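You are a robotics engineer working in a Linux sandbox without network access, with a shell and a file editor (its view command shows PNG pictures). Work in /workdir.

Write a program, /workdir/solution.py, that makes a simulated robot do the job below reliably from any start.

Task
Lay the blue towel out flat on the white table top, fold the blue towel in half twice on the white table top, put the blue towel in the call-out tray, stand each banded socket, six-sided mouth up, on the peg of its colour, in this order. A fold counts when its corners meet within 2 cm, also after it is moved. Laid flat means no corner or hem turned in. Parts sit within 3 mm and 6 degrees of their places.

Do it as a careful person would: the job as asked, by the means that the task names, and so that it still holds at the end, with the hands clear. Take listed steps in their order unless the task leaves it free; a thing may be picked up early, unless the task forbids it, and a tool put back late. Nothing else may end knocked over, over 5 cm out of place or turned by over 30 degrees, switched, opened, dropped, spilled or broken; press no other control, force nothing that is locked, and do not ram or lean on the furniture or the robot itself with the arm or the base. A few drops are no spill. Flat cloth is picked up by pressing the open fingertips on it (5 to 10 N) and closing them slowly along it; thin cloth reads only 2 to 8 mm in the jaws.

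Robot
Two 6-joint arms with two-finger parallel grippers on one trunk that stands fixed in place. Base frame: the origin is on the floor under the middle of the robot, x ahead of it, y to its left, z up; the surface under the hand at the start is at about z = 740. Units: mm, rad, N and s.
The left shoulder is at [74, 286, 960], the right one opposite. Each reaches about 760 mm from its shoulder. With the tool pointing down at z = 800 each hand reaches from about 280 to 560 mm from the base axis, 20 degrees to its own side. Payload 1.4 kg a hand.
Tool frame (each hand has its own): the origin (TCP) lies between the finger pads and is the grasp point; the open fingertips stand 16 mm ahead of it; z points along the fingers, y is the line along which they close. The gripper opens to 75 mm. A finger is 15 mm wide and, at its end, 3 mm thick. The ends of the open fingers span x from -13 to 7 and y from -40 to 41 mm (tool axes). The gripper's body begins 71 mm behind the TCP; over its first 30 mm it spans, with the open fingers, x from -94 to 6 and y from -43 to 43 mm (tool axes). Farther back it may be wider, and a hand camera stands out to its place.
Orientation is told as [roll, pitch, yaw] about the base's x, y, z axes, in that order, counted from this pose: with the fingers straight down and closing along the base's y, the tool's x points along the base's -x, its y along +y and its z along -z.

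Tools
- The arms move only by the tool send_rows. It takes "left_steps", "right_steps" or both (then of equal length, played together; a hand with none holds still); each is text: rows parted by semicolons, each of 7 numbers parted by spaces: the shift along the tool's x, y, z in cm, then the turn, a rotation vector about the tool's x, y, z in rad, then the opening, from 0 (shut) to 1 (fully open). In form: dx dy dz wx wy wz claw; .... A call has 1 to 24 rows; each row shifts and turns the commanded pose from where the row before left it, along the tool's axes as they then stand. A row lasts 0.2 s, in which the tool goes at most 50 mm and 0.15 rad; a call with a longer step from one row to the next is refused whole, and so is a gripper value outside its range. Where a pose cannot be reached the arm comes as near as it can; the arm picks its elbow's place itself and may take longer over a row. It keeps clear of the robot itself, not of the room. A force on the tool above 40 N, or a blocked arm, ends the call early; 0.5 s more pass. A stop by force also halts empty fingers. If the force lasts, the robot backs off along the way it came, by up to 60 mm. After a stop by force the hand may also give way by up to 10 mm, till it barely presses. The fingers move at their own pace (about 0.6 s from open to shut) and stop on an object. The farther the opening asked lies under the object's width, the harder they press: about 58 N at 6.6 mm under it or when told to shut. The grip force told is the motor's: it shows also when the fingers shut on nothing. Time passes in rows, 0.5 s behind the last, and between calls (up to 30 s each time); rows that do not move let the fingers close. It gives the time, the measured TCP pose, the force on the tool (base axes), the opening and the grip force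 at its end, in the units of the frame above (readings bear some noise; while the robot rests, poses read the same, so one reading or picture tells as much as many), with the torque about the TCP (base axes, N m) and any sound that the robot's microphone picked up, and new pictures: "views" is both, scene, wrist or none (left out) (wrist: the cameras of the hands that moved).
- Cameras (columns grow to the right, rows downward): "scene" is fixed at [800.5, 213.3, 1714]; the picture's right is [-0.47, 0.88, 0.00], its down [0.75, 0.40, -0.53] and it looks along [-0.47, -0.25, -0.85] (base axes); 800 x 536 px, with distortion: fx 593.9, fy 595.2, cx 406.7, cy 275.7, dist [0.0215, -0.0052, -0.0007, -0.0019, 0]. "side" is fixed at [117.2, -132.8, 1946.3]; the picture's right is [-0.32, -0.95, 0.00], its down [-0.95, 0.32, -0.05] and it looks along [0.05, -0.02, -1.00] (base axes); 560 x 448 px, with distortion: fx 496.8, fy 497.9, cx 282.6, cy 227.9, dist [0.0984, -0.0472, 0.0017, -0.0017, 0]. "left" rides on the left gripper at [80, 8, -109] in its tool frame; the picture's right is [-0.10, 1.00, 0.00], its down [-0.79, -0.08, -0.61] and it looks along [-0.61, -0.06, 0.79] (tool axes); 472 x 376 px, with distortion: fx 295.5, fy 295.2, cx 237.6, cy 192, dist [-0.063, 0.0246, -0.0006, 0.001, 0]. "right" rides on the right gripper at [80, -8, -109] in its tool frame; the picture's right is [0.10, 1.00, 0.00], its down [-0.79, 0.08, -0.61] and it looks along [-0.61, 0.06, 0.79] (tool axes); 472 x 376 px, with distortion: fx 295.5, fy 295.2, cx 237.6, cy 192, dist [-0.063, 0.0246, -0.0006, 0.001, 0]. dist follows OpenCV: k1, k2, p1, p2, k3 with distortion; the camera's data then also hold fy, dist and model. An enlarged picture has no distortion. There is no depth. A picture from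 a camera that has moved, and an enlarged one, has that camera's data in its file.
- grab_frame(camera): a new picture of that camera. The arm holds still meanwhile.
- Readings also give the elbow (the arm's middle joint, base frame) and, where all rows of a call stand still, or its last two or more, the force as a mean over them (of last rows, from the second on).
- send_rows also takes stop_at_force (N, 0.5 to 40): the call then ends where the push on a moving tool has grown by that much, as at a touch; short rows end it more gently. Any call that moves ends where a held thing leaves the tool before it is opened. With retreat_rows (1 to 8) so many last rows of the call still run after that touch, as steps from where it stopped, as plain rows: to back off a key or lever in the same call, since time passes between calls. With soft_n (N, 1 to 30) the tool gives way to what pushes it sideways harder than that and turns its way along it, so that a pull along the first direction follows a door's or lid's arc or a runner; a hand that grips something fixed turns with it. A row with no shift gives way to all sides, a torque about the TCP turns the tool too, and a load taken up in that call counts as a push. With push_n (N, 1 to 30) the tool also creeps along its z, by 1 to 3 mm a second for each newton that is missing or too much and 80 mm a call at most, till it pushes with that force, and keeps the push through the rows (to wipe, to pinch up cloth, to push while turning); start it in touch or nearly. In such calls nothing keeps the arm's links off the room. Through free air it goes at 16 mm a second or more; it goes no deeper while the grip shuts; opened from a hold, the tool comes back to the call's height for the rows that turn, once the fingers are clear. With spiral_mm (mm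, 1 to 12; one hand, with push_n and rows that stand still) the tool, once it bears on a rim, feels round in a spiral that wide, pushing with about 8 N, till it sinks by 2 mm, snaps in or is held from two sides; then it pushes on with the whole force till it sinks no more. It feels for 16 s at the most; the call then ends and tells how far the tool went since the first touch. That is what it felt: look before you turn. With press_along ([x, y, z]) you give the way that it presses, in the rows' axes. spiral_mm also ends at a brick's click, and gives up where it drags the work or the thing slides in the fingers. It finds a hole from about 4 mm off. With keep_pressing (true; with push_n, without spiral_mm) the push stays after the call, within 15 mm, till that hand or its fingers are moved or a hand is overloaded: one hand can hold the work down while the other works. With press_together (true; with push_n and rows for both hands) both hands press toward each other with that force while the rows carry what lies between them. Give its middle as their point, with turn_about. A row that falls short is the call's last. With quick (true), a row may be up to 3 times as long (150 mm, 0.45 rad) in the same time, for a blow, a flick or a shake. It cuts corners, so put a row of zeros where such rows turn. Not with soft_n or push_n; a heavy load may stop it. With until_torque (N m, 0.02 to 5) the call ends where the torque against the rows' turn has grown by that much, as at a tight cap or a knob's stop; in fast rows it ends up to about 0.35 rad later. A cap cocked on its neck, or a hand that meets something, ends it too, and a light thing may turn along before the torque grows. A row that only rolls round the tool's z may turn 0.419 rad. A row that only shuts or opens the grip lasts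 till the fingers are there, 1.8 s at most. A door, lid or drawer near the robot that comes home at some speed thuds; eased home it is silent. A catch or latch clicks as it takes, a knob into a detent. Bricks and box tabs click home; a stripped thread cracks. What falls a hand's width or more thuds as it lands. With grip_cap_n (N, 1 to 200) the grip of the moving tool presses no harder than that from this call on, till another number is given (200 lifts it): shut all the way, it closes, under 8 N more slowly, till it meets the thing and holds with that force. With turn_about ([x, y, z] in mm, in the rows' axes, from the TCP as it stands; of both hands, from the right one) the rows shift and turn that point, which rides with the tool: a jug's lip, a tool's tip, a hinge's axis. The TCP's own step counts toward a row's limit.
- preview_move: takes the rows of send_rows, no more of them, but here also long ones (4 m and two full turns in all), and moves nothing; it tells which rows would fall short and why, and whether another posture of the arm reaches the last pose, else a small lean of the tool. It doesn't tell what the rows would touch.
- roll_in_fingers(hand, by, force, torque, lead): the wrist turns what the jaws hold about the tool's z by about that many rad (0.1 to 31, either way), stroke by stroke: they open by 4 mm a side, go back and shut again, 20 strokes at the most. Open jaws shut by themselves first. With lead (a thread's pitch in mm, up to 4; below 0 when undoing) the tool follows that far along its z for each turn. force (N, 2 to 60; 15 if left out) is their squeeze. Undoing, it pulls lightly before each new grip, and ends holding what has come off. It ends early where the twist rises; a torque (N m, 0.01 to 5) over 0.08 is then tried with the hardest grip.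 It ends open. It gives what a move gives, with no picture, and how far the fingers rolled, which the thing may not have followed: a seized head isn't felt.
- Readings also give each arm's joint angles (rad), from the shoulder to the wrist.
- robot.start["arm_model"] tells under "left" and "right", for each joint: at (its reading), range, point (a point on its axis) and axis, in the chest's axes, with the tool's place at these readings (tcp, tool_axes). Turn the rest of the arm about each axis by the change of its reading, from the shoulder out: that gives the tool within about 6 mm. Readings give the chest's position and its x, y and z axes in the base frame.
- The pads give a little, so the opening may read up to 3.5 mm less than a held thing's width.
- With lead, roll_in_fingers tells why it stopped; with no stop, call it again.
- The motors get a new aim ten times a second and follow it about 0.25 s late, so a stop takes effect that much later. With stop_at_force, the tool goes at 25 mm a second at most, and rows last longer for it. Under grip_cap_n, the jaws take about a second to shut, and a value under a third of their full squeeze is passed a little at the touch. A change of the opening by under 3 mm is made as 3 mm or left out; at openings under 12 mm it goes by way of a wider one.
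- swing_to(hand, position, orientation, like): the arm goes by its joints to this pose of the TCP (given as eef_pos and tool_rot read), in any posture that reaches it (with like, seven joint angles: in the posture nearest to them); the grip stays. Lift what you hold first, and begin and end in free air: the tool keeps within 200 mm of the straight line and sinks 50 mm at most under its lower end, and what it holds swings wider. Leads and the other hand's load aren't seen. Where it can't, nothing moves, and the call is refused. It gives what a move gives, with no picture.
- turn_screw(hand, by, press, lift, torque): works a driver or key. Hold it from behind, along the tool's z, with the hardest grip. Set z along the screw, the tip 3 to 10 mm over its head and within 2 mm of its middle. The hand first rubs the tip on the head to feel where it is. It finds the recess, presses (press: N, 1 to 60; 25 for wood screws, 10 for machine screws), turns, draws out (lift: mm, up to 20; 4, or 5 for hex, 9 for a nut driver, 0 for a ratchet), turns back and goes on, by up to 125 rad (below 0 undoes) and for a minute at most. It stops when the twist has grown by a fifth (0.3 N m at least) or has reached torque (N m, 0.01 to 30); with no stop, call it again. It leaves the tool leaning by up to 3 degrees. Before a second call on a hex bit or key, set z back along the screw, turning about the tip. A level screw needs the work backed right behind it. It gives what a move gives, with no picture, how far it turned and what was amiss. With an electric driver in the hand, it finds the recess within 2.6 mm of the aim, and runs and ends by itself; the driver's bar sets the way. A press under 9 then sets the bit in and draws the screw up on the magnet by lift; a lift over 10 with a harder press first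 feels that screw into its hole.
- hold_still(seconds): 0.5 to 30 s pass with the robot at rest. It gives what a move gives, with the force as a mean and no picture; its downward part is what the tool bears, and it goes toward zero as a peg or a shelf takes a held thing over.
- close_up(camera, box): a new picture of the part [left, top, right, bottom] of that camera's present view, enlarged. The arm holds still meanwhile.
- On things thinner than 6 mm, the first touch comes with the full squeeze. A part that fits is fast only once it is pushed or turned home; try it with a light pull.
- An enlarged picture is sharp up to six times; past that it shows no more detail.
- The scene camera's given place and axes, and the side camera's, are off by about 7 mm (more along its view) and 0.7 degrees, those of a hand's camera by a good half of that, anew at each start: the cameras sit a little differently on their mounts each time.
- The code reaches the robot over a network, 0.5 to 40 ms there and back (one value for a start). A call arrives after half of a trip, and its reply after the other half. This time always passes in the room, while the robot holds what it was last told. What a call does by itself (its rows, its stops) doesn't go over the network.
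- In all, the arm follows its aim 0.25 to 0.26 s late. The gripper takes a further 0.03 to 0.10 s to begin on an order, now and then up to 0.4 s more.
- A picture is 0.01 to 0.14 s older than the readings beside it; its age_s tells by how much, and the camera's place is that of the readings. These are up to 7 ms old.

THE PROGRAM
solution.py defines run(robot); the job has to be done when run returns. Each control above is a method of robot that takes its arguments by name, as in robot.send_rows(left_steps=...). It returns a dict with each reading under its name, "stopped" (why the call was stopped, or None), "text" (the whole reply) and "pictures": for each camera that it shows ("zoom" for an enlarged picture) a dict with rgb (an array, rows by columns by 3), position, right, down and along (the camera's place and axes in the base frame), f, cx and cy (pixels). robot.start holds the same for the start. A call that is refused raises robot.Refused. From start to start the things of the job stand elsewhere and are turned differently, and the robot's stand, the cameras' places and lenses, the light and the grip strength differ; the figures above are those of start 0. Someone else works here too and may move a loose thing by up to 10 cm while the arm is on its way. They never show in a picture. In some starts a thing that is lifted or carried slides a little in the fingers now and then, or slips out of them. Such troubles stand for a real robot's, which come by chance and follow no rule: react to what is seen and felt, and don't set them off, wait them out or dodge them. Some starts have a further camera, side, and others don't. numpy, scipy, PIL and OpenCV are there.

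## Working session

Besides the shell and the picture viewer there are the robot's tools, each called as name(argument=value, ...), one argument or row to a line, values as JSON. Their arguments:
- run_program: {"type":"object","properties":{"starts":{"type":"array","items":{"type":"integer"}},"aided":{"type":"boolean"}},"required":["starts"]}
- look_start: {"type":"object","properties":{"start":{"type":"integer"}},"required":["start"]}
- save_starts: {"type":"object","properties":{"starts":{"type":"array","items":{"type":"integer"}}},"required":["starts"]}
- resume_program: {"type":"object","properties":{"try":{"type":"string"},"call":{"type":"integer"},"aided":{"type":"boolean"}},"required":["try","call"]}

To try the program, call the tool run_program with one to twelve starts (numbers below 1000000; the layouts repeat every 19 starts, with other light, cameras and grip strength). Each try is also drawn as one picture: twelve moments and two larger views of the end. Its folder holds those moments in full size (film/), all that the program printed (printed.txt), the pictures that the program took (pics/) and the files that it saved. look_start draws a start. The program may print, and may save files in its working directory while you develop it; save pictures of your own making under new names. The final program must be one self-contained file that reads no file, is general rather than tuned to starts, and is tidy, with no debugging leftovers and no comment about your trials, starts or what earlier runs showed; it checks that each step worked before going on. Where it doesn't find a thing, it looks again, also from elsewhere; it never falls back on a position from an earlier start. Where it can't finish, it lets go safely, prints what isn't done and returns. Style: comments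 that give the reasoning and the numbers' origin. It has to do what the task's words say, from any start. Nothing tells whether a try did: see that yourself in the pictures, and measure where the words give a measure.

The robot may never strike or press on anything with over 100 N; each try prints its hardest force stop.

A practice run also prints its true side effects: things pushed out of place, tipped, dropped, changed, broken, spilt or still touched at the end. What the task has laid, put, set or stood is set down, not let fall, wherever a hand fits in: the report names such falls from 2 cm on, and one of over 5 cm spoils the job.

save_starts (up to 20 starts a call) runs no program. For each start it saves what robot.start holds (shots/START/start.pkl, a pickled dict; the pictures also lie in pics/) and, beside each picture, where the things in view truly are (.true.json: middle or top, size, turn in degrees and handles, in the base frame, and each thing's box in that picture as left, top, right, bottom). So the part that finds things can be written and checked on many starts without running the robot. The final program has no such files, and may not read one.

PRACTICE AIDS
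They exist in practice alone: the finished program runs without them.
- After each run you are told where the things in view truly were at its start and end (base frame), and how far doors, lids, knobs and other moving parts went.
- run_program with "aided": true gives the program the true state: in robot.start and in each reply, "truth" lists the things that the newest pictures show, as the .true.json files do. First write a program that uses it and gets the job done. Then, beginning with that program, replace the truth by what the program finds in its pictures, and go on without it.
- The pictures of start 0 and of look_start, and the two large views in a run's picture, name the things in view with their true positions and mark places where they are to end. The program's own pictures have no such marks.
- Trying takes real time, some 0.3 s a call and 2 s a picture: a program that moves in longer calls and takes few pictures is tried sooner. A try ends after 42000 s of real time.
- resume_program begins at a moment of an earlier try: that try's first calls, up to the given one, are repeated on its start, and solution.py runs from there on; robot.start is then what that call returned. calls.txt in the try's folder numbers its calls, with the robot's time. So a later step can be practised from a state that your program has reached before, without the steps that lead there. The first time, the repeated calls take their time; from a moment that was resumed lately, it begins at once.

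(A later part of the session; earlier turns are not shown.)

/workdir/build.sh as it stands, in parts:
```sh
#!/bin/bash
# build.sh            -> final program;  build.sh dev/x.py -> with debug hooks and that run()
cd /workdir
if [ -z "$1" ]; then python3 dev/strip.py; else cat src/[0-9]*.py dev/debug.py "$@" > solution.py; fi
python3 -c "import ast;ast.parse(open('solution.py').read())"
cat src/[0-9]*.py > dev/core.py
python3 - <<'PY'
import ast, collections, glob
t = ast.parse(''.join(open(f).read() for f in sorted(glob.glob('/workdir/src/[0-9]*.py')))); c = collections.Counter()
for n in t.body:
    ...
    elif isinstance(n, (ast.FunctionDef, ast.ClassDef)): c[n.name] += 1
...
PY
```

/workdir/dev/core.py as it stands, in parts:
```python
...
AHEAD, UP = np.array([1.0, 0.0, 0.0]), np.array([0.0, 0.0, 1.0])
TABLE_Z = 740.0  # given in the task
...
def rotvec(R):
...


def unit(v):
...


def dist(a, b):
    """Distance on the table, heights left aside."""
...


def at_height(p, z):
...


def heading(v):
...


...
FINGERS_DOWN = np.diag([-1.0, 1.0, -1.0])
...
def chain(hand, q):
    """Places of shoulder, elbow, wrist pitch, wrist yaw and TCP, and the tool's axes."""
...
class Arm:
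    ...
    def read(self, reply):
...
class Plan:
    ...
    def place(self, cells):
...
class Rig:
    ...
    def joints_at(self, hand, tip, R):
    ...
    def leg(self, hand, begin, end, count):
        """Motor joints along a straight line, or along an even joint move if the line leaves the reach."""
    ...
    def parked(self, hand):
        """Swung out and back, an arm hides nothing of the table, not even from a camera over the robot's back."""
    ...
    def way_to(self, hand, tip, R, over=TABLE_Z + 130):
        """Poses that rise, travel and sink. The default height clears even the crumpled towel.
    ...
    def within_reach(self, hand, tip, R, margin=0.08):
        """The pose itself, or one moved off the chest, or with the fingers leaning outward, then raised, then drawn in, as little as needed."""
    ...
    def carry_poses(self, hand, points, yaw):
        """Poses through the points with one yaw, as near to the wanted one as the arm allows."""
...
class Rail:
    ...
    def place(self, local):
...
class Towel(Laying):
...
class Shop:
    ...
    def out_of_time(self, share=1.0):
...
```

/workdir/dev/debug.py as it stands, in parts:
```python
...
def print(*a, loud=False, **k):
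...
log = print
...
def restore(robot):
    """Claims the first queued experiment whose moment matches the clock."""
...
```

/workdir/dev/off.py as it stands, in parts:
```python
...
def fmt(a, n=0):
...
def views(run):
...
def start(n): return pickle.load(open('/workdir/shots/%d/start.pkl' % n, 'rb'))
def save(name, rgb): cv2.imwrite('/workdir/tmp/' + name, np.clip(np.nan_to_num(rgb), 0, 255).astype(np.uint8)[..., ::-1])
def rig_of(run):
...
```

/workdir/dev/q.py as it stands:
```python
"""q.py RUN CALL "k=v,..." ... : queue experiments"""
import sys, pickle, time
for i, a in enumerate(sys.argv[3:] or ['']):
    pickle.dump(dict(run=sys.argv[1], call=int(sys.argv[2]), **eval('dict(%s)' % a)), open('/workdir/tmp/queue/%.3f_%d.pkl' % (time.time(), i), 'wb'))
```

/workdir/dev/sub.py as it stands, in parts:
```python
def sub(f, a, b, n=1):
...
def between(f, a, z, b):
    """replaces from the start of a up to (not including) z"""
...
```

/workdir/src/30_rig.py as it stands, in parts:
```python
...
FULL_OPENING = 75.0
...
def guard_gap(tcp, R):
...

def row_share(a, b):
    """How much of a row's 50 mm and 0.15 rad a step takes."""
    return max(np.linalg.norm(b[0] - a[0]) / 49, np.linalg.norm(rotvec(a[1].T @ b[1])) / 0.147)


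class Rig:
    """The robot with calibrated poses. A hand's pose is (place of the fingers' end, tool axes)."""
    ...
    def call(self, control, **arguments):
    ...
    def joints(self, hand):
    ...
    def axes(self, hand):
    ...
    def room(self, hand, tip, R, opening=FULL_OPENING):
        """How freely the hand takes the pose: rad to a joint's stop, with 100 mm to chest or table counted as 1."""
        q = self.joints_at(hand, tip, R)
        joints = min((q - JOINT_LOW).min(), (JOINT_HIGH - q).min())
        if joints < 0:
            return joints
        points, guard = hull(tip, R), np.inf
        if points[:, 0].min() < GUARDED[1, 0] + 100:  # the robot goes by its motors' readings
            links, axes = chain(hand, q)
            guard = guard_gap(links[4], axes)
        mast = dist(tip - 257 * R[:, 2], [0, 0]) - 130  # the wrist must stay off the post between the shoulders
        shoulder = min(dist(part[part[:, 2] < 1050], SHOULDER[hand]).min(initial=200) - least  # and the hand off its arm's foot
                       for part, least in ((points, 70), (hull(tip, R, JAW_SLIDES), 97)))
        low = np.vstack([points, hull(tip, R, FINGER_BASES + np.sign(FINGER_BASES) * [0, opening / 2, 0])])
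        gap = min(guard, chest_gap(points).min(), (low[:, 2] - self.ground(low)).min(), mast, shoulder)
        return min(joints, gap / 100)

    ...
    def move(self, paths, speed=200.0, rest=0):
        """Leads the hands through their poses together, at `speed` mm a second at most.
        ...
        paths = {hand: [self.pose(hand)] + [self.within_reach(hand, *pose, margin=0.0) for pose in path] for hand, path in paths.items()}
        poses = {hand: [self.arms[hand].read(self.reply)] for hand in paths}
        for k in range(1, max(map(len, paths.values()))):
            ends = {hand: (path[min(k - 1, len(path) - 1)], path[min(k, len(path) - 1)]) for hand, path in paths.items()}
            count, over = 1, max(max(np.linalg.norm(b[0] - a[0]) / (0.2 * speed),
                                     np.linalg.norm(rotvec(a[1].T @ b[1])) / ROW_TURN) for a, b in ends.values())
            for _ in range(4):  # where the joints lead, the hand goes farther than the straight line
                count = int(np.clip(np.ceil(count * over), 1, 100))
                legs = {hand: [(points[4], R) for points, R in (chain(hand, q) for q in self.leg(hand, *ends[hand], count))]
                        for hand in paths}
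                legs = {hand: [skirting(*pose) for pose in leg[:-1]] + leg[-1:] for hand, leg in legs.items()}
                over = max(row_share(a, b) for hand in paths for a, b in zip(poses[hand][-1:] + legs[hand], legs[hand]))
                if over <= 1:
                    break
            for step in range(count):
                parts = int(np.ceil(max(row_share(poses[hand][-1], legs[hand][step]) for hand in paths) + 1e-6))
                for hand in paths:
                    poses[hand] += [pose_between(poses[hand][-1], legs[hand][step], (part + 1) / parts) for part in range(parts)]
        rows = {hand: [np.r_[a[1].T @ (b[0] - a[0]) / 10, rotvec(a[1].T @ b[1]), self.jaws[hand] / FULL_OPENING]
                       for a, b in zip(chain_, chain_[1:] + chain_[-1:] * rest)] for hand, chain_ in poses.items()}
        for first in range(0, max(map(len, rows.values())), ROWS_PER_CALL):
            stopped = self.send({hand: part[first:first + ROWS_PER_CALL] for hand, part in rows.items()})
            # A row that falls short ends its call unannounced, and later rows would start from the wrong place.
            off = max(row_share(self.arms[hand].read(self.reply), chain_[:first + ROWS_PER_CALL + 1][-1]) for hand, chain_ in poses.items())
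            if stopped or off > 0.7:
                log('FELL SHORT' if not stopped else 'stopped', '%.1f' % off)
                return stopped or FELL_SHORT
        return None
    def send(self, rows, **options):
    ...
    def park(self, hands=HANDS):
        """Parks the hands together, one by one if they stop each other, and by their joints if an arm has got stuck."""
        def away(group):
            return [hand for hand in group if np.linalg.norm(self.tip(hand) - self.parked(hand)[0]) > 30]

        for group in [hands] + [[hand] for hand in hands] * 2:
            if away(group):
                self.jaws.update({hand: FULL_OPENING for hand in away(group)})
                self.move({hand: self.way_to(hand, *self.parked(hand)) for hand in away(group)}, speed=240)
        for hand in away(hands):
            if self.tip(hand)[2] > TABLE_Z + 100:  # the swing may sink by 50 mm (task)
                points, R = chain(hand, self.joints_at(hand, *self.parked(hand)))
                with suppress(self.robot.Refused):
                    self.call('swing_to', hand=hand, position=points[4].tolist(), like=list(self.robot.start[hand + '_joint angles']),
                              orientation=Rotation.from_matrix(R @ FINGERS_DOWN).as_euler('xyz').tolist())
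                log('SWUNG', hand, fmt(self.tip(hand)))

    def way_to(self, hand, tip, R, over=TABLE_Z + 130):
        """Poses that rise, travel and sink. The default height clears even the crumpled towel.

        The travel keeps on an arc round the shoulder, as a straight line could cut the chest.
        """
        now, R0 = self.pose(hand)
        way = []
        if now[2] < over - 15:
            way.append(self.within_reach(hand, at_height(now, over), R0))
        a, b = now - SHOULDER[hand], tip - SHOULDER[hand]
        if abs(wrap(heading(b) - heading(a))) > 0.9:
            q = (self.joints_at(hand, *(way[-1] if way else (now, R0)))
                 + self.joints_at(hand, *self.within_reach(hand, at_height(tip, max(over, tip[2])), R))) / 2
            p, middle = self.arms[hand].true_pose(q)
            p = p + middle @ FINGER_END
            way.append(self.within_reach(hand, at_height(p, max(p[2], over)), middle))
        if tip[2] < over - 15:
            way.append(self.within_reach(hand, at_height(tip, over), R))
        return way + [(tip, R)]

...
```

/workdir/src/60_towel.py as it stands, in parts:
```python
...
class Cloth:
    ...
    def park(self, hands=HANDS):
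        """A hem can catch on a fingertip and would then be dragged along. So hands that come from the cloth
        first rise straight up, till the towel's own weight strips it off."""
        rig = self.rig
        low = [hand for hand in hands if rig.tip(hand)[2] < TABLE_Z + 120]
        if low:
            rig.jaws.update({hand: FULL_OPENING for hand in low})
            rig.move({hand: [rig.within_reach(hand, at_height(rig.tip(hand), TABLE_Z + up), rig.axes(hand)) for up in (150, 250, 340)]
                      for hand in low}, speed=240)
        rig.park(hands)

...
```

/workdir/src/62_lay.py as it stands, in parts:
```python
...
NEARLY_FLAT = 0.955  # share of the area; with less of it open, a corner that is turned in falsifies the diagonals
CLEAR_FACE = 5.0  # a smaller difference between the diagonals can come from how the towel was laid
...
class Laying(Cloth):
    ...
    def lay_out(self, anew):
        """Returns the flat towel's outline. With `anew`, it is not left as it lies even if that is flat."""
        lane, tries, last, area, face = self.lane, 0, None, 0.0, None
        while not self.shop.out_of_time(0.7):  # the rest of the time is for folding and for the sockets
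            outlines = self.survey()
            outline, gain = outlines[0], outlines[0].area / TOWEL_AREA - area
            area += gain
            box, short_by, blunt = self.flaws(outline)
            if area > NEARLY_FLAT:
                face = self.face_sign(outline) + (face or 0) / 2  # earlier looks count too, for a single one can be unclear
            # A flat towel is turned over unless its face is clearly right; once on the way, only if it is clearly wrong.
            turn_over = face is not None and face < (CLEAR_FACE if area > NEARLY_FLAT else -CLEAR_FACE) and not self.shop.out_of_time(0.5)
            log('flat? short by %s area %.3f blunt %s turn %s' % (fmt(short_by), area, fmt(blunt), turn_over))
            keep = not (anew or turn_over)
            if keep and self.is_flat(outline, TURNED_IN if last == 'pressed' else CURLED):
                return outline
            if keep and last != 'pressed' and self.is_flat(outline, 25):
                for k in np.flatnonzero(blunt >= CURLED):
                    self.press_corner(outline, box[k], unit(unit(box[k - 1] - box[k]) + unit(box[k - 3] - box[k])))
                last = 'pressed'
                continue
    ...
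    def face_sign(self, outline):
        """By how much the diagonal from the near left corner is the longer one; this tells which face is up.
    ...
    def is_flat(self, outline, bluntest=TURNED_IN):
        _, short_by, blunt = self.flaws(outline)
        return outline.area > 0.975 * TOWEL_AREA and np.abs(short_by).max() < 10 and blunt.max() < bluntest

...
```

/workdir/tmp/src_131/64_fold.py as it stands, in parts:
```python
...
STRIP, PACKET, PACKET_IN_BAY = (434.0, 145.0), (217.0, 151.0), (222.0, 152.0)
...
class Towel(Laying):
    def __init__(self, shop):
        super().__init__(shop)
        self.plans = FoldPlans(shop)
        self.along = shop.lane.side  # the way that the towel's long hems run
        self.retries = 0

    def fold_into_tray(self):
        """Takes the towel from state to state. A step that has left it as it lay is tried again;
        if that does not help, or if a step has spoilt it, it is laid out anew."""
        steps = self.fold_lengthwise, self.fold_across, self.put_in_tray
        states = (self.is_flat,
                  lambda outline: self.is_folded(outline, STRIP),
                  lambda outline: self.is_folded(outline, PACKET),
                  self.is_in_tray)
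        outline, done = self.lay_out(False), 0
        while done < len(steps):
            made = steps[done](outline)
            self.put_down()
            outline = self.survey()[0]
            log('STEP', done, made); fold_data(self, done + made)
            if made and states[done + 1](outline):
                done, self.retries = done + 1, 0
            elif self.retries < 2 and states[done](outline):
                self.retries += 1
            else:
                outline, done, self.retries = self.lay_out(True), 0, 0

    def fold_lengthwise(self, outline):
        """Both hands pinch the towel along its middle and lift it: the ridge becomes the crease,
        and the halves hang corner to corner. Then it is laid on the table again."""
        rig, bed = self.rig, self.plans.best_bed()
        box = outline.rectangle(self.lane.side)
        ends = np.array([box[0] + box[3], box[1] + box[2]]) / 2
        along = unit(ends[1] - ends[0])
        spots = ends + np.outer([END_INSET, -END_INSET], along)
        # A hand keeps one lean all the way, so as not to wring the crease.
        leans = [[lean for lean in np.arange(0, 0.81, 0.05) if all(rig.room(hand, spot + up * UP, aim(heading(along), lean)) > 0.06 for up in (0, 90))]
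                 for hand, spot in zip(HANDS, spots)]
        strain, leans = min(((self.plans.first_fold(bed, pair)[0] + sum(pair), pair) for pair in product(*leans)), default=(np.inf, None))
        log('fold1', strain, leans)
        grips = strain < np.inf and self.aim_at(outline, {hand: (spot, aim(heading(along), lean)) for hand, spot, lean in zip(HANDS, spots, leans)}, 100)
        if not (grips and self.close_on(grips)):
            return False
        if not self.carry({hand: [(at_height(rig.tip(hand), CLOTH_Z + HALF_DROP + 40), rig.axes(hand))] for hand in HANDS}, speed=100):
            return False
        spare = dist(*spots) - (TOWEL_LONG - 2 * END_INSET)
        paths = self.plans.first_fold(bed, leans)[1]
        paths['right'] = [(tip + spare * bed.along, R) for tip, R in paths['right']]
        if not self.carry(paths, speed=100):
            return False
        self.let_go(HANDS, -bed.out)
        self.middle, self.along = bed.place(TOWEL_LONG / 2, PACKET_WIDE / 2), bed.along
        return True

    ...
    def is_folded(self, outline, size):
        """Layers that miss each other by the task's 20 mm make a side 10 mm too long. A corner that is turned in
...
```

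```bash
cd /workdir/dev && python3 lay4.py 131 47 42 | cut -c1-1200; grep -v "^mosaic" ../runs/131_start47/log.txt | sed -n '150,215p' | cut -c1-140; grep -A12 "^fold2" ../runs/131_start57/log.txt | cut -c1-170; grep "SNAP\|folded\|RES\|STEP" ../runs/131_start57/log.txt | cut -c1-200
```

```text
42: -18 Ao72 i97(BT 6,26,-9,-8 13,11,11,2) o63 i98(gF -10,19,-8,0 2,16,3,2) w101(gF -10,4,-7,4 1,14,4,7) w101(gF -10,3,-2,3 1,13,1,6) o64 o68 i91(gF 2,31,-11,40 4,20,4,6) w91(gF 2,30,-10,40 4,20,4,6) o60 o63 i100(gF -1,4,-15,4 1,13,2,2) o72
47: -18 Ao28 Ao44 oX40 oX40 oX40 oX46 oX39 oX43 oX30 oX29 oX44 oX30 oX33 oX46 oX46 oX44
survey at 185 1
     towel [[226,-192,793],[463,-290,741],[331,-615,743],[223,-564,741]] 0.64 top 803.0 apart ['261', '439']
hem ends 
  #186 t356 r15 l [332,-211,1080] F[0,0,-1] o1.9 g55 | r [307,-572,1106] F[-4,3,-6] o2.2 g56 
FELL SHORT 1.0
  #187 t357 r2 l [343,-212,1112] F[1,-2,3] o1.9 g55 | r [304,-581,1108] F[-3,5,-6] o2.2 g55 
  #188 t360 r12 r [300,-599,1104] F[0,4,-3] o2.2 g55 
  #189 t363 r12 r [298,-605,1102] F[-1,5,-3] o2.2 g55 
span 378.96879677345004
     towel [[331,-192,1118],[318,-278,867],[377,-564,996],[277,-574,1008]] 0.22 top 1145.0 apart ['266', '401']
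LAY outward 378.96879677345004
  #191 t368 r24 l [463,-224,786] F[-1,-1,1] o1.9 g55 | r [417,-617,782] F[10,-4,-1] o2.2 g55 
  #192 t369 r1 l [451,-223,768] F[-1,0,1] o1.9 g55 | r [403,-616,764] F[8,-4,-2] o2.2 g55 
  #193 t370 r2 l [453,-218,768] F[-2,2,-1] o47.8 g0 | r [404,-623,766] F[-2,1,0] o48.3 g0 
  #194 t371 r3 l [453,-216,820] F[-2,2,-1] o47.8 g0 | r [404,-623,814] F[-1,0,-2] o48.3 g0 
  #195 t377 r24 l [388,691,815] F[0,0,0] o74.8 g0 | r [47,-658,925] F[-1,0,0] o75.1 g0 stopped in row 24 (left hand): the arm was blocked; t
stopped 3.6
  #196 t378 r15 l [388,691,815] F[0,2,1] o74.8 g0 
FELL SHORT 10.4
  #197 t380 r7 r [-98,-572,938] F[2,3,-2] o75.1 g0 
  #198 t381 r15 l [388,691,815] F[1,1,0] o74.8 g0 
FELL SHORT 10.4
  #200 t386 r21 r [336,-498,943] F[-2,2,-2] o75.1 g0 
  #203 t391 r19 r [438,-308,1057] F[0,-2,0] o75.1 g0 
  #206 t395 r7 r [450,-579,1012] F[-4,4,-3] o75.1 g0 
  #209 t399 r13 r [-100,-574,941] F[2,4,-2] o75.1 g0 
survey at 209 2
     towel [[483,-278,758],[278,-293,741],[476,-624,742],[374,-594,757]] 0.43 top 782.0 apart ['206', '385']
flat? short by [62,110,54,96] area 0.435 blunt [9,89,2,3] turn False
  #210 t405 r23 r [398,-621,805] F[0,0,2] o75.1 g0 
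  #213 t407 r1 r [398,-615,783] F[-1,-1,1] o48.1 g0 
  #214 t408 r3 r [400,-613,754] F[-4,3,1] o48.1 g0 
  #215 t408 r1 r [399,-613,747] F[3,-3,0] o48.1 g0 
  #216 t410 r8 r [399,-612,743] F[1,-1,9] o48.1 g0 
  #217 t419 r12 r [396,-612,743] F[-2,2,10] o4.3 g5 
  #218 t420 r2 r [400,-612,759] F[-5,4,-1] o2.4 g55 
  #219 t425 r24 r [390,-197,1421] F[-1,0,-5] o2.4 g56 
  #220 t427 r2 r [389,-197,1495] F[2,-2,5] o2.4 g55 
  #221 t427 r23 l [388,691,815] F[0,0,1] o74.8 g0 
FELL SHORT 15.0
  #224 t431 r7 r [391,-200,1299] F[1,0,3] o2.4 g54 
  #225 t431 r23 l [388,691,815] F[0,0,1] o74.8 g0 
FELL SHORT 15.0
LAY outward False
  #228 t433 r15 l [388,691,815] F[-1,0,0] o74.8 g0 
FELL SHORT 10.4
  #229 t434 r15 l [388,691,815] F[0,1,1] o74.8 g0 
FELL SHORT 10.4
  #230 t435 r15 l [388,691,815] F[1,0,0] o74.8 g0 
FELL SHORT 10.4
  #231 t440 r24 r [339,-404,962] F[0,0,1] o2.4 g55 
  #232 t443 r10 r [224,-582,757] F[-2,3,2] o2.4 g55 
  #233 t444 r2 r [225,-583,757] F[0,2,0] o48.1 g0 
  #234 t445 r3 r [225,-582,807] F[0,0,-3] o48.1 g0 
  #235 t446 r22 l [388,691,815] F[1,0,0] o74.8 g0 | r [225,-584,838] F[1,-1,-3] o75.1 g0 
FELL SHORT 16.2
  #236 t446 r15 l [388,691,815] F[0,0,0] o74.8 g0 
FELL SHORT 10.4
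  #237 t451 r21 r [-100,-573,941] F[2,3,-2] o75.1 g0 
  #238 t452 r15 l [388,691,815] F[-1,0,0] o74.8 g0 
FELL SHORT 10.4
  #240 t455 r11 r [255,-425,970] F[-2,2,-2] o75.1 g0 
  #243 t460 r17 r [269,-616,1060] F[1,-1,1] o75.1 g0 
  #246 t467 r24 r [314,-348,1060] F[2,-1,2] o75.1 g0 
  #247 t468 r1 r [314,-348,1060] F[1,-1,2] o75.1 g0 
  #250 t472 r13 r [-100,-569,941] F[3,5,-3] o75.1 g0 
fold2 [294,-130,740] -87 0.0 433
  #287 t550 r11 r [296,-540,864] F[-1,3,-1] o75.0 g0 
as_seen [-5.276,-14.8,0.009,-0.036] 84 0.96
  #290 t556 r24 r [310,-203,864] F[-3,-1,-1] o75.0 g0 
  #291 t558 r5 r [294,-152,862] F[-2,-2,0] o75.0 g0 
as_seen [-0.959,-2.767,0.001,0.002] 78 1.00
  #294 t560 r3 r [301,-156,787] F[-1,-2,3] o44.9 g0 
  #295 t561 r3 r [302,-157,758] F[0,0,2] o44.9 g0 
  #296 t562 r1 r [302,-157,750] F[-1,-2,1] o44.9 g0 
  #297 t564 r8 r [302,-157,742] F[-1,0,9] o44.9 g0 
  #298 t572 r11 r [332,-156,741] F[-4,0,10] o4.0 g12 
  #299 t573 r2 r [328,-155,768] F[0,0,-2] o2.3 g58 
SNAP scooped 300 [[434,145,9],[429,137,7],[1,155,1],[7,157,2]] r[27,32,28] o2.3 gap 434
SNAP over 179     towel [[346,-560,778],[577,-535,744],[547,-108,741],[309,-127,782]] 0.79 top 811.0 apart ['242', '496']
SNAP down 181     towel [[353,-556,741],[575,-534,744],[546,-104,741],[316,-126,747]] 0.78 top 771.0 apart ['231', '492']
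SNAP over 242     towel [[552,-568,741],[353,-549,765],[321,-129,770],[545,-137,741]] 0.74 top 809.0 apart ['226', '496']
SNAP down 244     towel [[549,-568,741],[348,-535,741],[315,-124,741],[545,-138,741]] 0.75 top 768.0 apart ['230', '501']
RES flat   t502 #264 open 0.99 d01 291 d23 294 d03 430 d12 426 d02 529 d13 508
STEP 0 True
RES state1 t547 #286 open 0.51 d01 11 d23 8 d03 432 d12 433 d02 440 d13 426
folded? over [-1,-1,3,0] blunt [2,3,2,4] area 1.014 line 0.008
SNAP scooped 300 [[434,145,9],[429,137,7],[1,155,1],[7,157,2]] r[27,32,28] o2.3 gap 434
SNAP turned 304 [[452,117,2],[446,112,1],[453,139,4],[452,134,2]] r[425,4,16] o2.1 gap 634
STEP 1 True
RES state2 t590 #309 open 0.27 d01 9 d23 5 d03 16 d12 28 d02 21 d13 22
folded? over [-1,10,1,-2] blunt [6,12,2,3] area 1.030 line 0.007
folded? over [-218,16,-216,4] blunt [6,12,2,3] area 0.537 line 0.007
SNAP over 675 [[-20,245,1],[2,18,39],[423,28,38],[403,202,1]] l[19,29,53] o2.1 r[411,31,52] o2.3 gap 213
SNAP down 677 [[-23,250,1],[9,28,16],[422,34,1],[403,202,1]] l[22,41,11] o2.1 r[409,38,11] o2.3 gap 210
SNAP over 745 [[-1,22,34],[2,249,1],[434,262,1],[426,32,34]] l[19,29,54] o2.1 r[416,28,53] o2.3 gap 218
SNAP down 747 [[1,23,1],[-2,246,1],[434,262,1],[428,34,1]] l[21,39,11] o2.1 r[417,41,10] o2.3 gap 220
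Not done: the towel is not folded in the tray, and the sockets are not on their pegs (the towel would not lie flat).
RES end t1410 wall 5156
```

```bash
cd /workdir/dev && for d in ../runs/131_start* ../runs/124_start*; do grep -A6 "^fold2" $d/log.txt | grep "as_seen" | tr '\n' ' ' | sed "s|^|${d: -7} |"; echo; done | grep as_seen; grep -h "SWUNG\|blocked" ../runs/1[23]*/log.txt | cut -c1-220 | head; grep -l "SWUNG\|blocked" ../runs/1[123]*/log.txt; cat ../src/10_geometry.py | sed -n 60,148p; python3 - <<'EOF'
from off import *
V = views('131_start57'); save('a.png', np.hstack([V[289].rgb, V[293].rgb]))
V = views('131_start47'); print([ (n, V[n].name) for n in V if 195 < n < 226]); a = np.hstack([cv2.resize(V[n].rgb, (472, 376)) for n in (199, 223)])
save('a.png', np.vstack([cv2.imread('../tmp/a.png')[..., ::-1], a]))
EOF
```

```text
start57 as_seen [-5.276,-14.8,0.009,-0.036] 84 0.96 as_seen [-0.959,-2.767,0.001,0.002] 78 1.00 
start60 as_seen [-0.714,-6.703,0.007,0.013] 82 1.00 as_seen [-2.827,-2.627,-0.004,0.024] 74 1.00 
start66 as_seen [-0.09,-15.061,0.02,-0.04] 81 0.99 as_seen [3.513,3.139,-0.003,0.005] 74 1.00 
start71 as_seen [10.919,-6.165,0.028,-0.042] 83 0.98 as_seen [4.907,4.168,-0.007,-0.004] 77 0.99 
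start72 as_seen [-0.276,-6.839,0.016,-0.007] 86 0.99 as_seen [0.041,1.347,-0.003,0.008] 78 1.00 
start81 as_seen [-0.093,-8.236,0.01,-0.003] 80 1.00 as_seen [0.706,1.767,-0.026,0.019] 75 1.00 
start19 as_seen [-3.308,-12.838,0.002,-0.029] 84 0.98 as_seen [-0.179,-2.696,0.0,-0.0] 77 1.00 
start20 as_seen [-5.625,-9.498,0.002,-0.04] 86 0.97 as_seen [2.51,5.324,-0.01,-0.034] 76 0.96 
start25 as_seen [6.931,-7.378,0.015,-0.03] 85 0.99 as_seen [4.552,4.456,-0.008,-0.001] 75 1.00 
start27 as_seen [9.474,-9.075,0.016,-0.024] 83 0.96 as_seen [1.666,-1.637,-0.004,0.008] 76 0.99 
start29 as_seen [-13.802,-2.092,0.006,0.007] 78 0.96 as_seen [-7.202,2.533,0.014,0.014] 71 0.99 
start30 as_seen [1.772,-5.557,0.009,-0.057] 85 0.98 as_seen [5.643,7.383,-0.002,-0.024] 77 0.96 
start32 as_seen [-0.461,-7.276,0.007,-0.002] 87 1.00 as_seen [-1.412,-2.182,0.015,0.014] 77 0.99 
start33 as_seen [11.671,-9.249,0.014,-0.048] 86 0.94 as_seen [7.677,5.755,-0.004,-0.015] 78 0.96 
start36 as_seen [3.524,-11.273,0.011,-0.016] 82 0.99 as_seen [-0.084,-1.158,-0.016,0.006] 77 1.00 
start37 as_seen [-4.643,-8.221,0.025,-0.014] 85 0.99 as_seen [0.454,6.447,-0.003,-0.02] 79 0.99 as_seen [-4.503,-8.712,0.035,-0.012] 83 0.99 as_seen [1.491,4.474,-0.012,0.004] 77 0.97 
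  #1086 t2115 r4 r [488,279,817] F[-7,-12,1] o48.6 g0 stopped in row 4 (right hand): the arm was blocked; the commanded pose is now the measured one
  #1094 t2128 r13 r [488,295,751] F[-6,-10,4] o3.2 g56 stopped in row 13 (right hand): the arm was blocked (hand on something outside); the commanded pose is now the
  #195 t377 r24 l [388,691,815] F[0,0,0] o74.8 g0 | r [47,-658,925] F[-1,0,0] o75.1 g0 stopped in row 24 (left hand): the arm was blocked; the commanded pose is now the measured one
../runs/113_start11/log.txt
../runs/124_start37/log.txt
../runs/131_start47/log.txt
    return rot([0, 0, yaw]) @ rot([0, -lean, 0]) @ FINGERS_DOWN


def trailing(R, forward, angle):
    """Tool axes tilted so that the fingers point back against the way that the hand goes."""
    return rot(np.cross(UP, forward) * angle) @ R


# Link lengths and joint ranges as robot.start["arm_model"] gives them. The joints are taken as
# base turn, shoulder, elbow, wrist pitch, wrist yaw and roll.
SHOULDER = {'left': np.array([60.0, 300.0, 960.0]), 'right': np.array([60.0, -300.0, 960.0])}
SHOULDER_OUT, UPPER_ARM, FOREARM, FOREARM_BEND, WRIST = 20.0, 264.0, 252.24, 0.2402, 74.0
WRIST_TO_TCP = np.array([43.6, 0.0, 166.5])
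# The elbow is kept 0.25 rad from straight, which costs 4 mm of reach: a stretched arm cannot tell forces.
JOINT_LOW = np.array([-2.58, -1.535, FOREARM_BEND + 0.25, -1.535, -1.535, -2.059])
JOINT_HIGH = np.array([2.58, 2.059, 3.054, 1.535, 1.535, 2.059])


def chain(hand, q):
    """Places of shoulder, elbow, wrist pitch, wrist yaw and TCP, and the tool's axes."""
    R = rot([0, 0, q[0]])
    points = [SHOULDER[hand] + R[:, 0] * SHOULDER_OUT]
    for length, pitch in ((UPPER_ARM, q[1]), (FOREARM, q[1] + q[2] - FOREARM_BEND), (WRIST, q[1] + q[2] + q[3])):
        points.append(points[-1] + length * (np.sin(pitch) * R[:, 0] + np.cos(pitch) * UP))
    R = R @ rot([0, q[1] + q[2] + q[3], 0]) @ rot([-q[4], 0, 0]) @ rot([0, 0, q[5]])
    return np.array(points + [points[-1] + R @ WRIST_TO_TCP]), R


def joints_for(hand, p, R):
    """Closed-form inverse of chain(), elbow up. Out of reach, the elbow comes out past its stop."""
    w = p - R @ WRIST_TO_TCP - SHOULDER[hand]
    turn = heading(w)
    out, side, z = toward(turn), toward(turn + np.pi / 2), R[:, 2]
    pitch = np.arctan2(z @ out, z[2]) % (2 * np.pi)
    r, h = w @ out - SHOULDER_OUT - WRIST * np.sin(pitch), w[2] - WRIST * np.cos(pitch)
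    c = (r * r + h * h - UPPER_ARM ** 2 - FOREARM ** 2) / (2 * UPPER_ARM * FOREARM)
    bend = np.arccos(max(c, -1.0)) if c <= 1 else 1 - c
    shoulder = np.arctan2(r, h) - np.arctan2(FOREARM * np.sin(bend), UPPER_ARM + FOREARM * np.cos(bend))
    x0 = out * np.cos(pitch) - UP * np.sin(pitch)
    return np.array([turn, shoulder, bend + FOREARM_BEND, pitch - shoulder - bend - FOREARM_BEND,
                     np.arcsin(np.clip(z @ side, -1, 1)), np.arctan2(R[:, 0] @ np.cross(z, x0), R[:, 0] @ x0)])


class Arm:
    """Converts between what the motors read and where the hand truly is.

    The task says that the two differ by millimetres and 2 to 6 degrees. That is modelled by a zero
    error of each joint, sag of the three pitch joints in step with the hand's lever about them,
    a shift of the whole arm and an error of the camera's mount. `error` holds these 18 numbers.
    """
    SPREAD = np.r_[0.02, 0.02, 0.02, 0.05, 0.05, 0.05,  # joint zeros, rad
                   0.02, 0.02, 0.02,                    # sag, rad per metre of lever
                   2.0, 2.0, 2.0,                       # shift, mm
                   3.0, 3.0, 4.0, 0.006, 0.006, 0.006]  # mount: "a good half" of 7 mm and 0.7 degrees
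    USUAL = np.r_[np.zeros(6), 0.02, 0.02, 0.02, np.zeros(9)]

    def __init__(self, hand, start):
        self.hand = hand
        self.error = self.USUAL.copy()
        p, R = self.read(start)
        view = View(start['pictures'][hand])
        self.mount = R.T @ (view.p - p), R.T @ view.R

    def read(self, reply):
        return (np.array(reply[self.hand + '_eef_pos'], float),
                Rotation.from_euler('xyz', reply[self.hand + '_tool_rot']).as_matrix() @ FINGERS_DOWN)

    def joint_error(self, q, error):
        points, _ = chain(self.hand, q)
        levers = (points[4] - points[:3]) @ toward(q[0]) / 1000
        return error[:6] + np.r_[0, error[6:9] * levers, 0, 0]

    def true_pose(self, q, error=None):
        error = self.error if error is None else error
        points, R = chain(self.hand, q + self.joint_error(q, error))
        return points[4] + error[9:12], R

    def motor_joints(self, p, R):
        q = joints_for(self.hand, p - self.error[9:12], R)
        return q - self.joint_error(q - self.error[:6], self.error)

    def camera_in_tool(self, error=None):
        error = self.error if error is None else error
        return self.mount[0] + error[12:15], rot(error[15:18]) @ self.mount[1]

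    def camera_pose(self, q, error=None):
        p, R = self.true_pose(q, error)
        place, axes = self.camera_in_tool(error)
        return p + R @ place, R @ axes
[(199, 'scene'), (202, 'right'), (205, 'right'), (208, 'right'), (212, 'right'), (223, 'left')]
```

View /workdir/tmp/a.png

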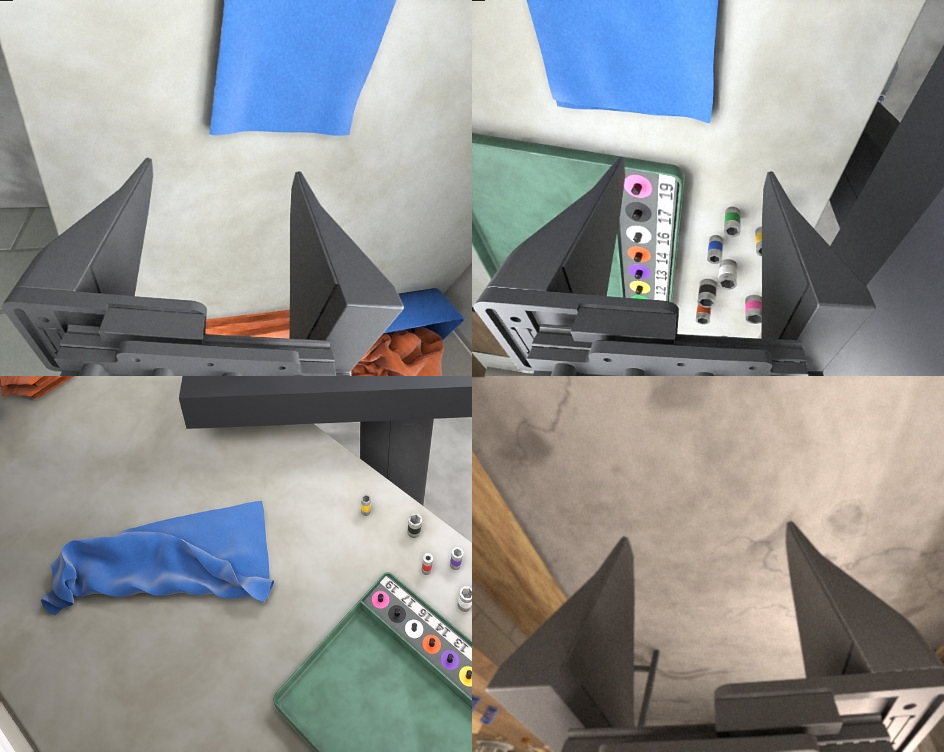

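```bash
cd /workdir/dev && cat > s2.py <<'EOF'
"""second folds: correction by the hand camera against what the halves did"""
import glob, re, sys, numpy as np
for run in sys.argv[1:]:
  for d in sorted(glob.glob('/workdir/runs/%s_start*' % run)):
    try: L = open(d + '/log.txt').read().split('\n')
    except OSError: continue
    for l in L:
        if l.startswith('fold2'): a = np.radians(float(l.split()[2])); A = np.array([[np.cos(a), np.sin(a)], [-np.sin(a), np.cos(a)]]); S = []; lean = l.split()[3]
        if l.startswith('as_seen') and 'S' in dir(): S.append(eval(l.split()[1]))
        if l.startswith('SNAP scooped') and len(S) == 2: c0 = np.array(eval(l.split()[3])); t0 = eval(l.split()[4][1:])
        if l.startswith('SNAP turned'):
            c1 = np.array(eval(l.split()[3])); t1 = eval(l.split()[4][1:]); low = c0[:, 0] > 200; f = lambda v: ','.join('%3.0f' % x for x in v)
            txt = '%s corr R %s L %s s%+.3f | bottom moved %s | top-bottom %s (before %.0f) tip %s' % (d[-11:], f(A @ S[0][:2]), f(A @ S[1][:2]), S[0][3], f((c1 - c0)[low].mean(0)[:2]), f((c1[~low].mean(0) - c1[low].mean(0))[:2]), c0[~low, 1].mean() - c0[low, 1].mean(), f(t1[:2]))
        if l.startswith('RES state2'): print(txt, 'max', max(map(int, l.split()[7::2])))
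EOF
python3 s2.py 124 131; python3 - <<'EOF'
from off import *
rig, shop, st = rig_of('131_start47'); lane = shop.lane
for hand, tip in (('left', [451, -223, 768]),):
    rig.jaws[hand] = 0
    p, R = rig.carry_poses(hand, [lane.place(o, 15, u) for o, u in [(10, 310), (10, 265), (145, 170), (290, 75), (250, 20)]], heading(lane.side))[-1]
    p, R = rig.within_reach(hand, p + 58 * UP, R, margin=0); rig.jaws[hand] = 75
    rig.pose = lambda h: (p, R)
    path = [(p, R)] + rig.way_to(hand, *rig.parked(hand))
    for a, b in zip(path, path[1:]):
        print('leg')
        for q in rig.leg(hand, a, b, 8): print(fmt(q, 2), fmt(chain(hand, q)[0][4]))
V = views('131_start47'); p, R = V[223].d['poses']['left']; print(fmt(p), fmt(rig.joints_at('left', p, R), 2))
EOF
```

```text
124_start19 corr R  13, -3 L   3, -0 s-0.029 | bottom moved   6, -6 | top-bottom   9,  6 (before 10) tip 418, 14 max 17
124_start20 corr R   9, -6 L  -5,  3 s-0.040 | bottom moved   8,-10 | top-bottom   4,  5 (before 6) tip 420, 11 max 17
124_start25 corr R   7,  7 L  -4,  5 s-0.030 | bottom moved   2, -3 | top-bottom   0,  1 (before 8) tip 416, 24 max 7
124_start27 corr R  10,  9 L   2,  2 s-0.024 | bottom moved   3, -4 | top-bottom   0, 10 (before 10) tip 418, 26 max 18
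124_start29 corr R   3,-14 L  -2, -7 s+0.007 | bottom moved   2, -4 | top-bottom   8,  0 (before 1) tip 418,  4 max 14
124_start30 corr R   6,  2 L  -7,  6 s-0.057 | bottom moved   6, -8 | top-bottom  -2,  9 (before 9) tip 418, 20 max 15
124_start32 corr R   7, -0 L   2, -1 s-0.002 | bottom moved   4, -4 | top-bottom  -2,  4 (before -9) tip 422, 18 max 20
124_start33 corr R   9, 12 L  -6,  8 s-0.048 | bottom moved   4, -2 | top-bottom   6,  4 (before 8) tip 420, 32 max 10
124_start36 corr R  12,  3 L   1, -0 s-0.016 | bottom moved   5, -6 | top-bottom   0,  4 (before 6) tip 420, 21 max 8
124_start37 corr R   8, -5 L  -6,  1 s-0.014 | bottom moved  10,-10 | top-bottom -10, 17 (before 8) tip 419, 13 max 24
124_start37 corr R   9, -5 L  -4,  2 s-0.012 | bottom moved  -4,-14 | top-bottom  -8, -2 (before -14) tip 422, 15 max 61
131_start57 corr R  15, -6 L   3, -1 s-0.036 | bottom moved  18,-26 | top-bottom   4, 22 (before 15) tip 425,  4 max 28
131_start60 corr R   7, -0 L   3, -3 s+0.013 | bottom moved   2, -4 | top-bottom   4, -5 (before 8) tip 416,  8 max 9
131_start66 corr R  15,  1 L  -3,  3 s-0.040 | bottom moved   6, -4 | top-bottom   6,  6 (before 14) tip 426, 11 max 14
131_start71 corr R   6, 11 L  -4,  5 s-0.042 | bottom moved   3, -4 | top-bottom   6, -2 (before 12) tip 419, 20 max 10
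131_start72 corr R   7, -0 L  -1,  0 s-0.007 | bottom moved   2, -4 | top-bottom   8, -8 (before 6) tip 419,  9 max 14
131_start81 corr R   8, -0 L  -2,  1 s-0.003 | bottom moved   2, -2 | top-bottom  12, -8 (before 6) tip 414,  9 max 18
leg
[-0.98,1.15,0.74,0.59,0.02,0.72] [441,-209,842]
[-0.98,1.13,0.74,0.59,0.02,0.72] [441,-209,848]
[-0.98,1.12,0.75,0.6,0.02,0.72] [441,-209,854]
[-0.98,1.11,0.75,0.6,0.02,0.72] [441,-209,861]
[-0.98,1.09,0.75,0.6,0.02,0.72] [441,-209,867]
[-0.98,1.08,0.76,0.61,0.02,0.72] [441,-209,873]
[-0.98,1.07,0.76,0.61,0.02,0.72] [441,-209,879]
[-0.98,1.06,0.76,0.61,0.02,0.72] [440,-209,886]
leg
[-0.79,1.01,0.8,0.66,0.02,0.68] [518,-116,889]
[-0.59,0.97,0.85,0.7,0.01,0.64] [574,-13,892]
[-0.4,0.92,0.9,0.74,0.01,0.59] [608,97,895]
[-0.21,0.88,0.95,0.78,0.01,0.55] [618,208,899]
[-0.01,0.83,1.0,0.82,0.01,0.51] [607,315,903]
[0.18,0.78,1.05,0.86,0.01,0.46] [575,414,907]
[0.37,0.74,1.1,0.9,0.0,0.42] [526,501,912]
[0.56,0.69,1.15,0.94,0.0,0.37] [462,574,916]
leg
[0.66,0.48,1.45,0.88,0.01,0.23] [392,572,921]
[0.79,0.32,1.67,0.88,0.0,0.12] [322,571,925]
[0.95,0.18,1.81,0.9,-0.01,0.04] [252,570,930]
[1.16,0.08,1.9,0.96,-0.03,0.01] [182,569,935]
[1.4,0.05,1.92,1.03,-0.04,0.02] [112,569,940]
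[1.66,0.07,1.87,1.1,-0.05,0.05] [42,569,945]
[1.9,0.17,1.75,1.17,-0.04,0.05] [-28,569,950]
[2.11,0.32,1.54,1.27,-0.01,0.03] [-99,569,956]
[388,691,815] [0.9,1.23,0.48,1.31,-0.09,0.11]
```

```bash
cd /workdir/dev && python3 - <<'EOF'
from sub import *
between('30_rig.py', "        for hand in away(hands):\n", "    def way_to(", '''        for hand in away(hands):
            self.swing_free(hand)

    def swing_free(self, hand):
        """Near the end of its reach an elbow can snap through and jam, bent the wrong way; only a move by the joints
        undoes that. As it may sink by 50 mm (task), the shoulder alone first lifts a low hand."""
        q, rise = self.joints(hand), int((TABLE_Z + 200 - self.tip(hand)[2]) / 30)
        if rise > 0:
            self.send({hand: [row(motor_pose(hand, q), motor_pose(hand, q - [0, 0.05, 0, 0, 0, 0]), self.jaws[hand])] * rise})
        tcp, R = motor_pose(hand, self.joints_at(hand, *self.parked(hand)))
        with suppress(self.robot.Refused):
            if self.tip(hand)[2] > TABLE_Z + 60:
                self.call('swing_to', hand=hand, position=tcp.tolist(), like=list(self.robot.start[hand + '_joint angles']),
                          orientation=Rotation.from_matrix(R @ FINGERS_DOWN).as_euler('xyz').tolist())
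        log('SWUNG', hand, fmt(self.tip(hand)))

''')
sub('30_rig.py', '''def row_share(a, b):''', '''def motor_pose(hand, q):
    points, R = chain(hand, q)
    return points[4], R


def row(a, b, opening):
    """The row that takes the tool from one pose to another."""
    return np.r_[a[1].T @ (b[0] - a[0]) / 10, rotvec(a[1].T @ b[1]), opening / FULL_OPENING]


def row_share(a, b):''')
sub('30_rig.py', '''            links, axes = chain(hand, q)
            guard = guard_gap(links[4], axes)
''', '''            guard = guard_gap(*motor_pose(hand, q))
''')
sub('30_rig.py', '''{hand: [(points[4], R) for points, R in (chain(hand, q) for q in self.leg(hand, *ends[hand], count))]
                        for hand in paths}''', '''{hand: [motor_pose(hand, q) for q in self.leg(hand, *ends[hand], count)] for hand in paths}''')
sub('30_rig.py', '''[np.r_[a[1].T @ (b[0] - a[0]) / 10, rotvec(a[1].T @ b[1]), self.jaws[hand] / FULL_OPENING]
                       for a, b in zip(''', '''[row(a, b, self.jaws[hand]) for a, b in zip(''')
sub('60_towel.py', '''            rig.move({hand: [rig.within_reach(hand, at_height(rig.tip(hand), TABLE_Z + up), rig.axes(hand)) for up in (150, 250, 340)]
                      for hand in low}, speed=240)''', '''            rig.move({hand: [rig.within_reach(hand, at_height(rig.tip(hand), TABLE_Z + up), rig.axes(hand), margin=0.25)
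                             for up in (150, 250, 340)] for hand in low}, speed=240)''')
sub('62_lay.py', '''            if area > NEARLY_FLAT:
                face = self.face_sign(outline) + (face or 0) / 2  # earlier looks count too, for a single one can be unclear
            # A flat towel is turned over unless its face is clearly right; once on the way, only if it is clearly wrong.
            turn_over = face is not None and face < (CLEAR_FACE if area > NEARLY_FLAT else -CLEAR_FACE) and not self.shop.out_of_time(0.5)
''', '''            # At first sight the towel is turned over unless its face is clearly right; later only if it is clearly wrong.
            least = CLEAR_FACE if face is None else -CLEAR_FACE
            if area > NEARLY_FLAT:
                face = self.face_sign(outline) + (face or 0) / 2  # earlier looks count too, for a single one can be unclear
            turn_over = face is not None and face < least and not self.shop.out_of_time(0.5)
''')
sub('62_lay.py', "np.abs(short_by).max() < 10 and blunt.max() < bluntest", "-18 < short_by.min() and short_by.max() < 10 and blunt.max() < bluntest")
sub('64_fold.py', "lambda outline: self.is_folded(outline, STRIP),", "lambda outline: self.is_folded(outline, self.strip),")
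sub('64_fold.py', "        self.retries = 0\n\n    def fold_into_tray", "        self.strip, self.retries = STRIP, 0\n\n    def fold_into_tray")
sub('64_fold.py', "        along = unit(ends[1] - ends[0])\n        spots = ends +", "        along = unit(ends[1] - ends[0])\n        self.strip = np.maximum(STRIP, [dist(*ends), 0])  # a mosaic can show the towel a little too long\n        spots = ends +")
EOF
cat > p50.py <<'EOF'
@guarded
def run(robot):
    rig = Rig(robot); q = np.array([0.9, 1.465, 0.01, 1.54 - 0.02, -0.09, 0.11]); tcp, R = motor_pose('left', q)
    rig.call('swing_to', hand='left', position=tcp.tolist(), like=[0.9, 1.465, 0, 0.01, 1.52, 1.57 - 0.09, 0.11], orientation=Rotation.from_matrix(R @ FINGERS_DOWN).as_euler('xyz').tolist())
    print(fmt(rig.tip('left')), rig.reply['left_joint angles'], loud=True)
    rig.park(['left'])
    print(fmt(rig.tip('left')), rig.reply['left_joint angles'], loud=True)
EOF
cd .. && ./build.sh dev/p50.py && cd dev && python3 smoke.py; grep -n "points\[4\]" ../src/*.py | cut -c1-140
```

```text
undefined ['a', 'b', 'k', 'way', 'x', 'xs', 'y', 'ys', 'z', 'zs']
attrs []
reached first call
../src/10_geometry.py:129:        levers = (points[4] - points[:3]) @ toward(q[0]) / 1000
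../src/10_geometry.py:135:        return points[4] + error[9:12], R
../src/30_rig.py:61:    return points[4], R
```

run_program(
  starts=[47],
  aided=true,
)

```text
start 47: the program ran to its end; ended at 5 s after 2 calls; force stops 0; side effects: none; picture: runs/145_start47/film.png
truly, at the start (base frame, mm): blue towel middle [375.0, -292.0, 770.0], its own corners [[497.0, -221.0, 746.0], [415.0, -276.0, 741.0], [281.0, -332.0, 741.0], [333.0, -221.0, 741.0]], 18% lying open; white table top top [304.0, -474.0, 740.0], turned 45.0 degrees; call-out tray top [678.0, -70.0, 744.0], turned -135.0 degrees; red banded socket middle [432.0, 4.0, 755.0], turned 54.0 degrees; blue banded socket middle [461.0, 91.0, 755.0], turned 104.0 degrees; green banded socket middle [539.0, 146.0, 755.0], turned 156.0 degrees; yellow banded socket middle [312.0, -94.0, 755.0], turned 121.0 degrees; purple banded socket middle [425.0, 56.0, 755.0], turned -127.0 degrees; orange banded socket middle [572.0, 200.0, 755.0], turned -135.0 degrees; white banded socket middle [496.0, 60.0, 755.0], turned -154.0 degrees; black banded socket middle [359.0, -9.0, 755.0], turned 46.0 degrees; pink banded socket middle [478.0, 146.0, 755.0], turned -133.0 degrees
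truly, at the end (base frame, mm): blue towel middle [375.0, -292.0, 770.0], its own corners [[497.0, -221.0, 746.0], [415.0, -276.0, 741.0], [281.0, -332.0, 741.0], [333.0, -221.0, 741.0]], 18% lying open; white table top top [304.0, -474.0, 740.0], turned 45.0 degrees; call-out tray top [678.0, -70.0, 744.0], turned -135.0 degrees; red banded socket middle [432.0, 4.0, 755.0], turned 54.0 degrees; blue banded socket middle [461.0, 91.0, 755.0], turned 104.0 degrees; green banded socket middle [539.0, 146.0, 755.0], turned 156.0 degrees; yellow banded socket middle [312.0, -94.0, 755.0], turned 121.0 degrees; purple banded socket middle [425.0, 56.0, 755.0], turned -127.0 degrees; orange banded socket middle [572.0, 200.0, 755.0], turned -135.0 degrees; white banded socket middle [496.0, 60.0, 755.0], turned -154.0 degrees; black banded socket middle [359.0, -9.0, 755.0], turned 46.0 degrees; pink banded socket middle [478.0, 146.0, 755.0], turned -133.0 degrees
[390,698,807] [-0.899, 1.25, 0.0, 0.445, 1.297, 1.487, -0.113]
[-99,571,937] [-2.103, 0.328, 0.0, 1.539, 1.276, 1.567, 0.0]
```

```bash
cd /workdir/dev && cat > p50.py <<'EOF'
@guarded
def run(robot):
    rig, shop, q = restore(robot)
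    print(fmt(rig.tip('left')), rig.reply['left_joint angles'], loud=True)
    Towel(shop).park()
    print(fmt(rig.tip('left')), rig.reply['left_joint angles'], loud=True)
EOF
cd .. && ./build.sh dev/p50.py && cd dev && python3 q.py 131_start47 195 "x=1"
```

```text
(no output)
```

resume_program(
  try="131_start47",
  call=195,
  aided=true,
)

```text
start 47: the program ran to its end; ended at 385 s after 7 calls; force stops 0; side effects: none; picture: runs/146_start47/film.png
truly, at the start (base frame, mm): blue towel middle [375.0, -292.0, 770.0], its own corners [[497.0, -221.0, 746.0], [415.0, -276.0, 741.0], [281.0, -332.0, 741.0], [333.0, -221.0, 741.0]], 18% lying open; white table top top [304.0, -474.0, 740.0], turned 45.0 degrees; call-out tray top [678.0, -70.0, 744.0], turned -135.0 degrees; red banded socket middle [432.0, 4.0, 755.0], turned 54.0 degrees; blue banded socket middle [461.0, 91.0, 755.0], turned 104.0 degrees; green banded socket middle [539.0, 146.0, 755.0], turned 156.0 degrees; yellow banded socket middle [312.0, -94.0, 755.0], turned 121.0 degrees; purple banded socket middle [425.0, 56.0, 755.0], turned -127.0 degrees; orange banded socket middle [572.0, 200.0, 755.0], turned -135.0 degrees; white banded socket middle [496.0, 60.0, 755.0], turned -154.0 degrees; black banded socket middle [359.0, -9.0, 755.0], turned 46.0 degrees; pink banded socket middle [478.0, 146.0, 755.0], turned -133.0 degrees
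truly, at the end (base frame, mm): blue towel middle [402.0, -462.0, 749.0], its own corners [[485.0, -273.0, 758.0], [280.0, -289.0, 741.0], [479.0, -619.0, 742.0], [377.0, -590.0, 757.0]], 43% lying open; white table top top [304.0, -474.0, 740.0], turned 45.0 degrees; call-out tray top [678.0, -70.0, 744.0], turned -135.0 degrees; red banded socket middle [432.0, 4.0, 755.0], turned 54.0 degrees; blue banded socket middle [461.0, 91.0, 755.0], turned 104.0 degrees; green banded socket middle [539.0, 146.0, 755.0], turned 156.0 degrees; yellow banded socket middle [312.0, -94.0, 755.0], turned 121.0 degrees; purple banded socket middle [425.0, 56.0, 755.0], turned -127.0 degrees; orange banded socket middle [572.0, 200.0, 755.0], turned -135.0 degrees; white banded socket middle [496.0, 60.0, 755.0], turned -154.0 degrees; black banded socket middle [359.0, -9.0, 755.0], turned 46.0 degrees; pink banded socket middle [478.0, 146.0, 755.0], turned -133.0 degrees; folded orange t-shirt middle [-190.0, -785.0, 769.0], turned -134.0 degrees; folded orange t-shirt middle [-174.0, -793.0, 749.0], turned -136.0 degrees
EXP {'run': '131_start47', 'call': 195, 'x': 1}
[388,691,815] [-0.901, 1.45, 0.0, 0.023, 1.545, 1.485, -0.106]
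[-100,572,939] [-2.108, 0.326, 0.0, 1.543, 1.271, 1.557, -0.033]
```

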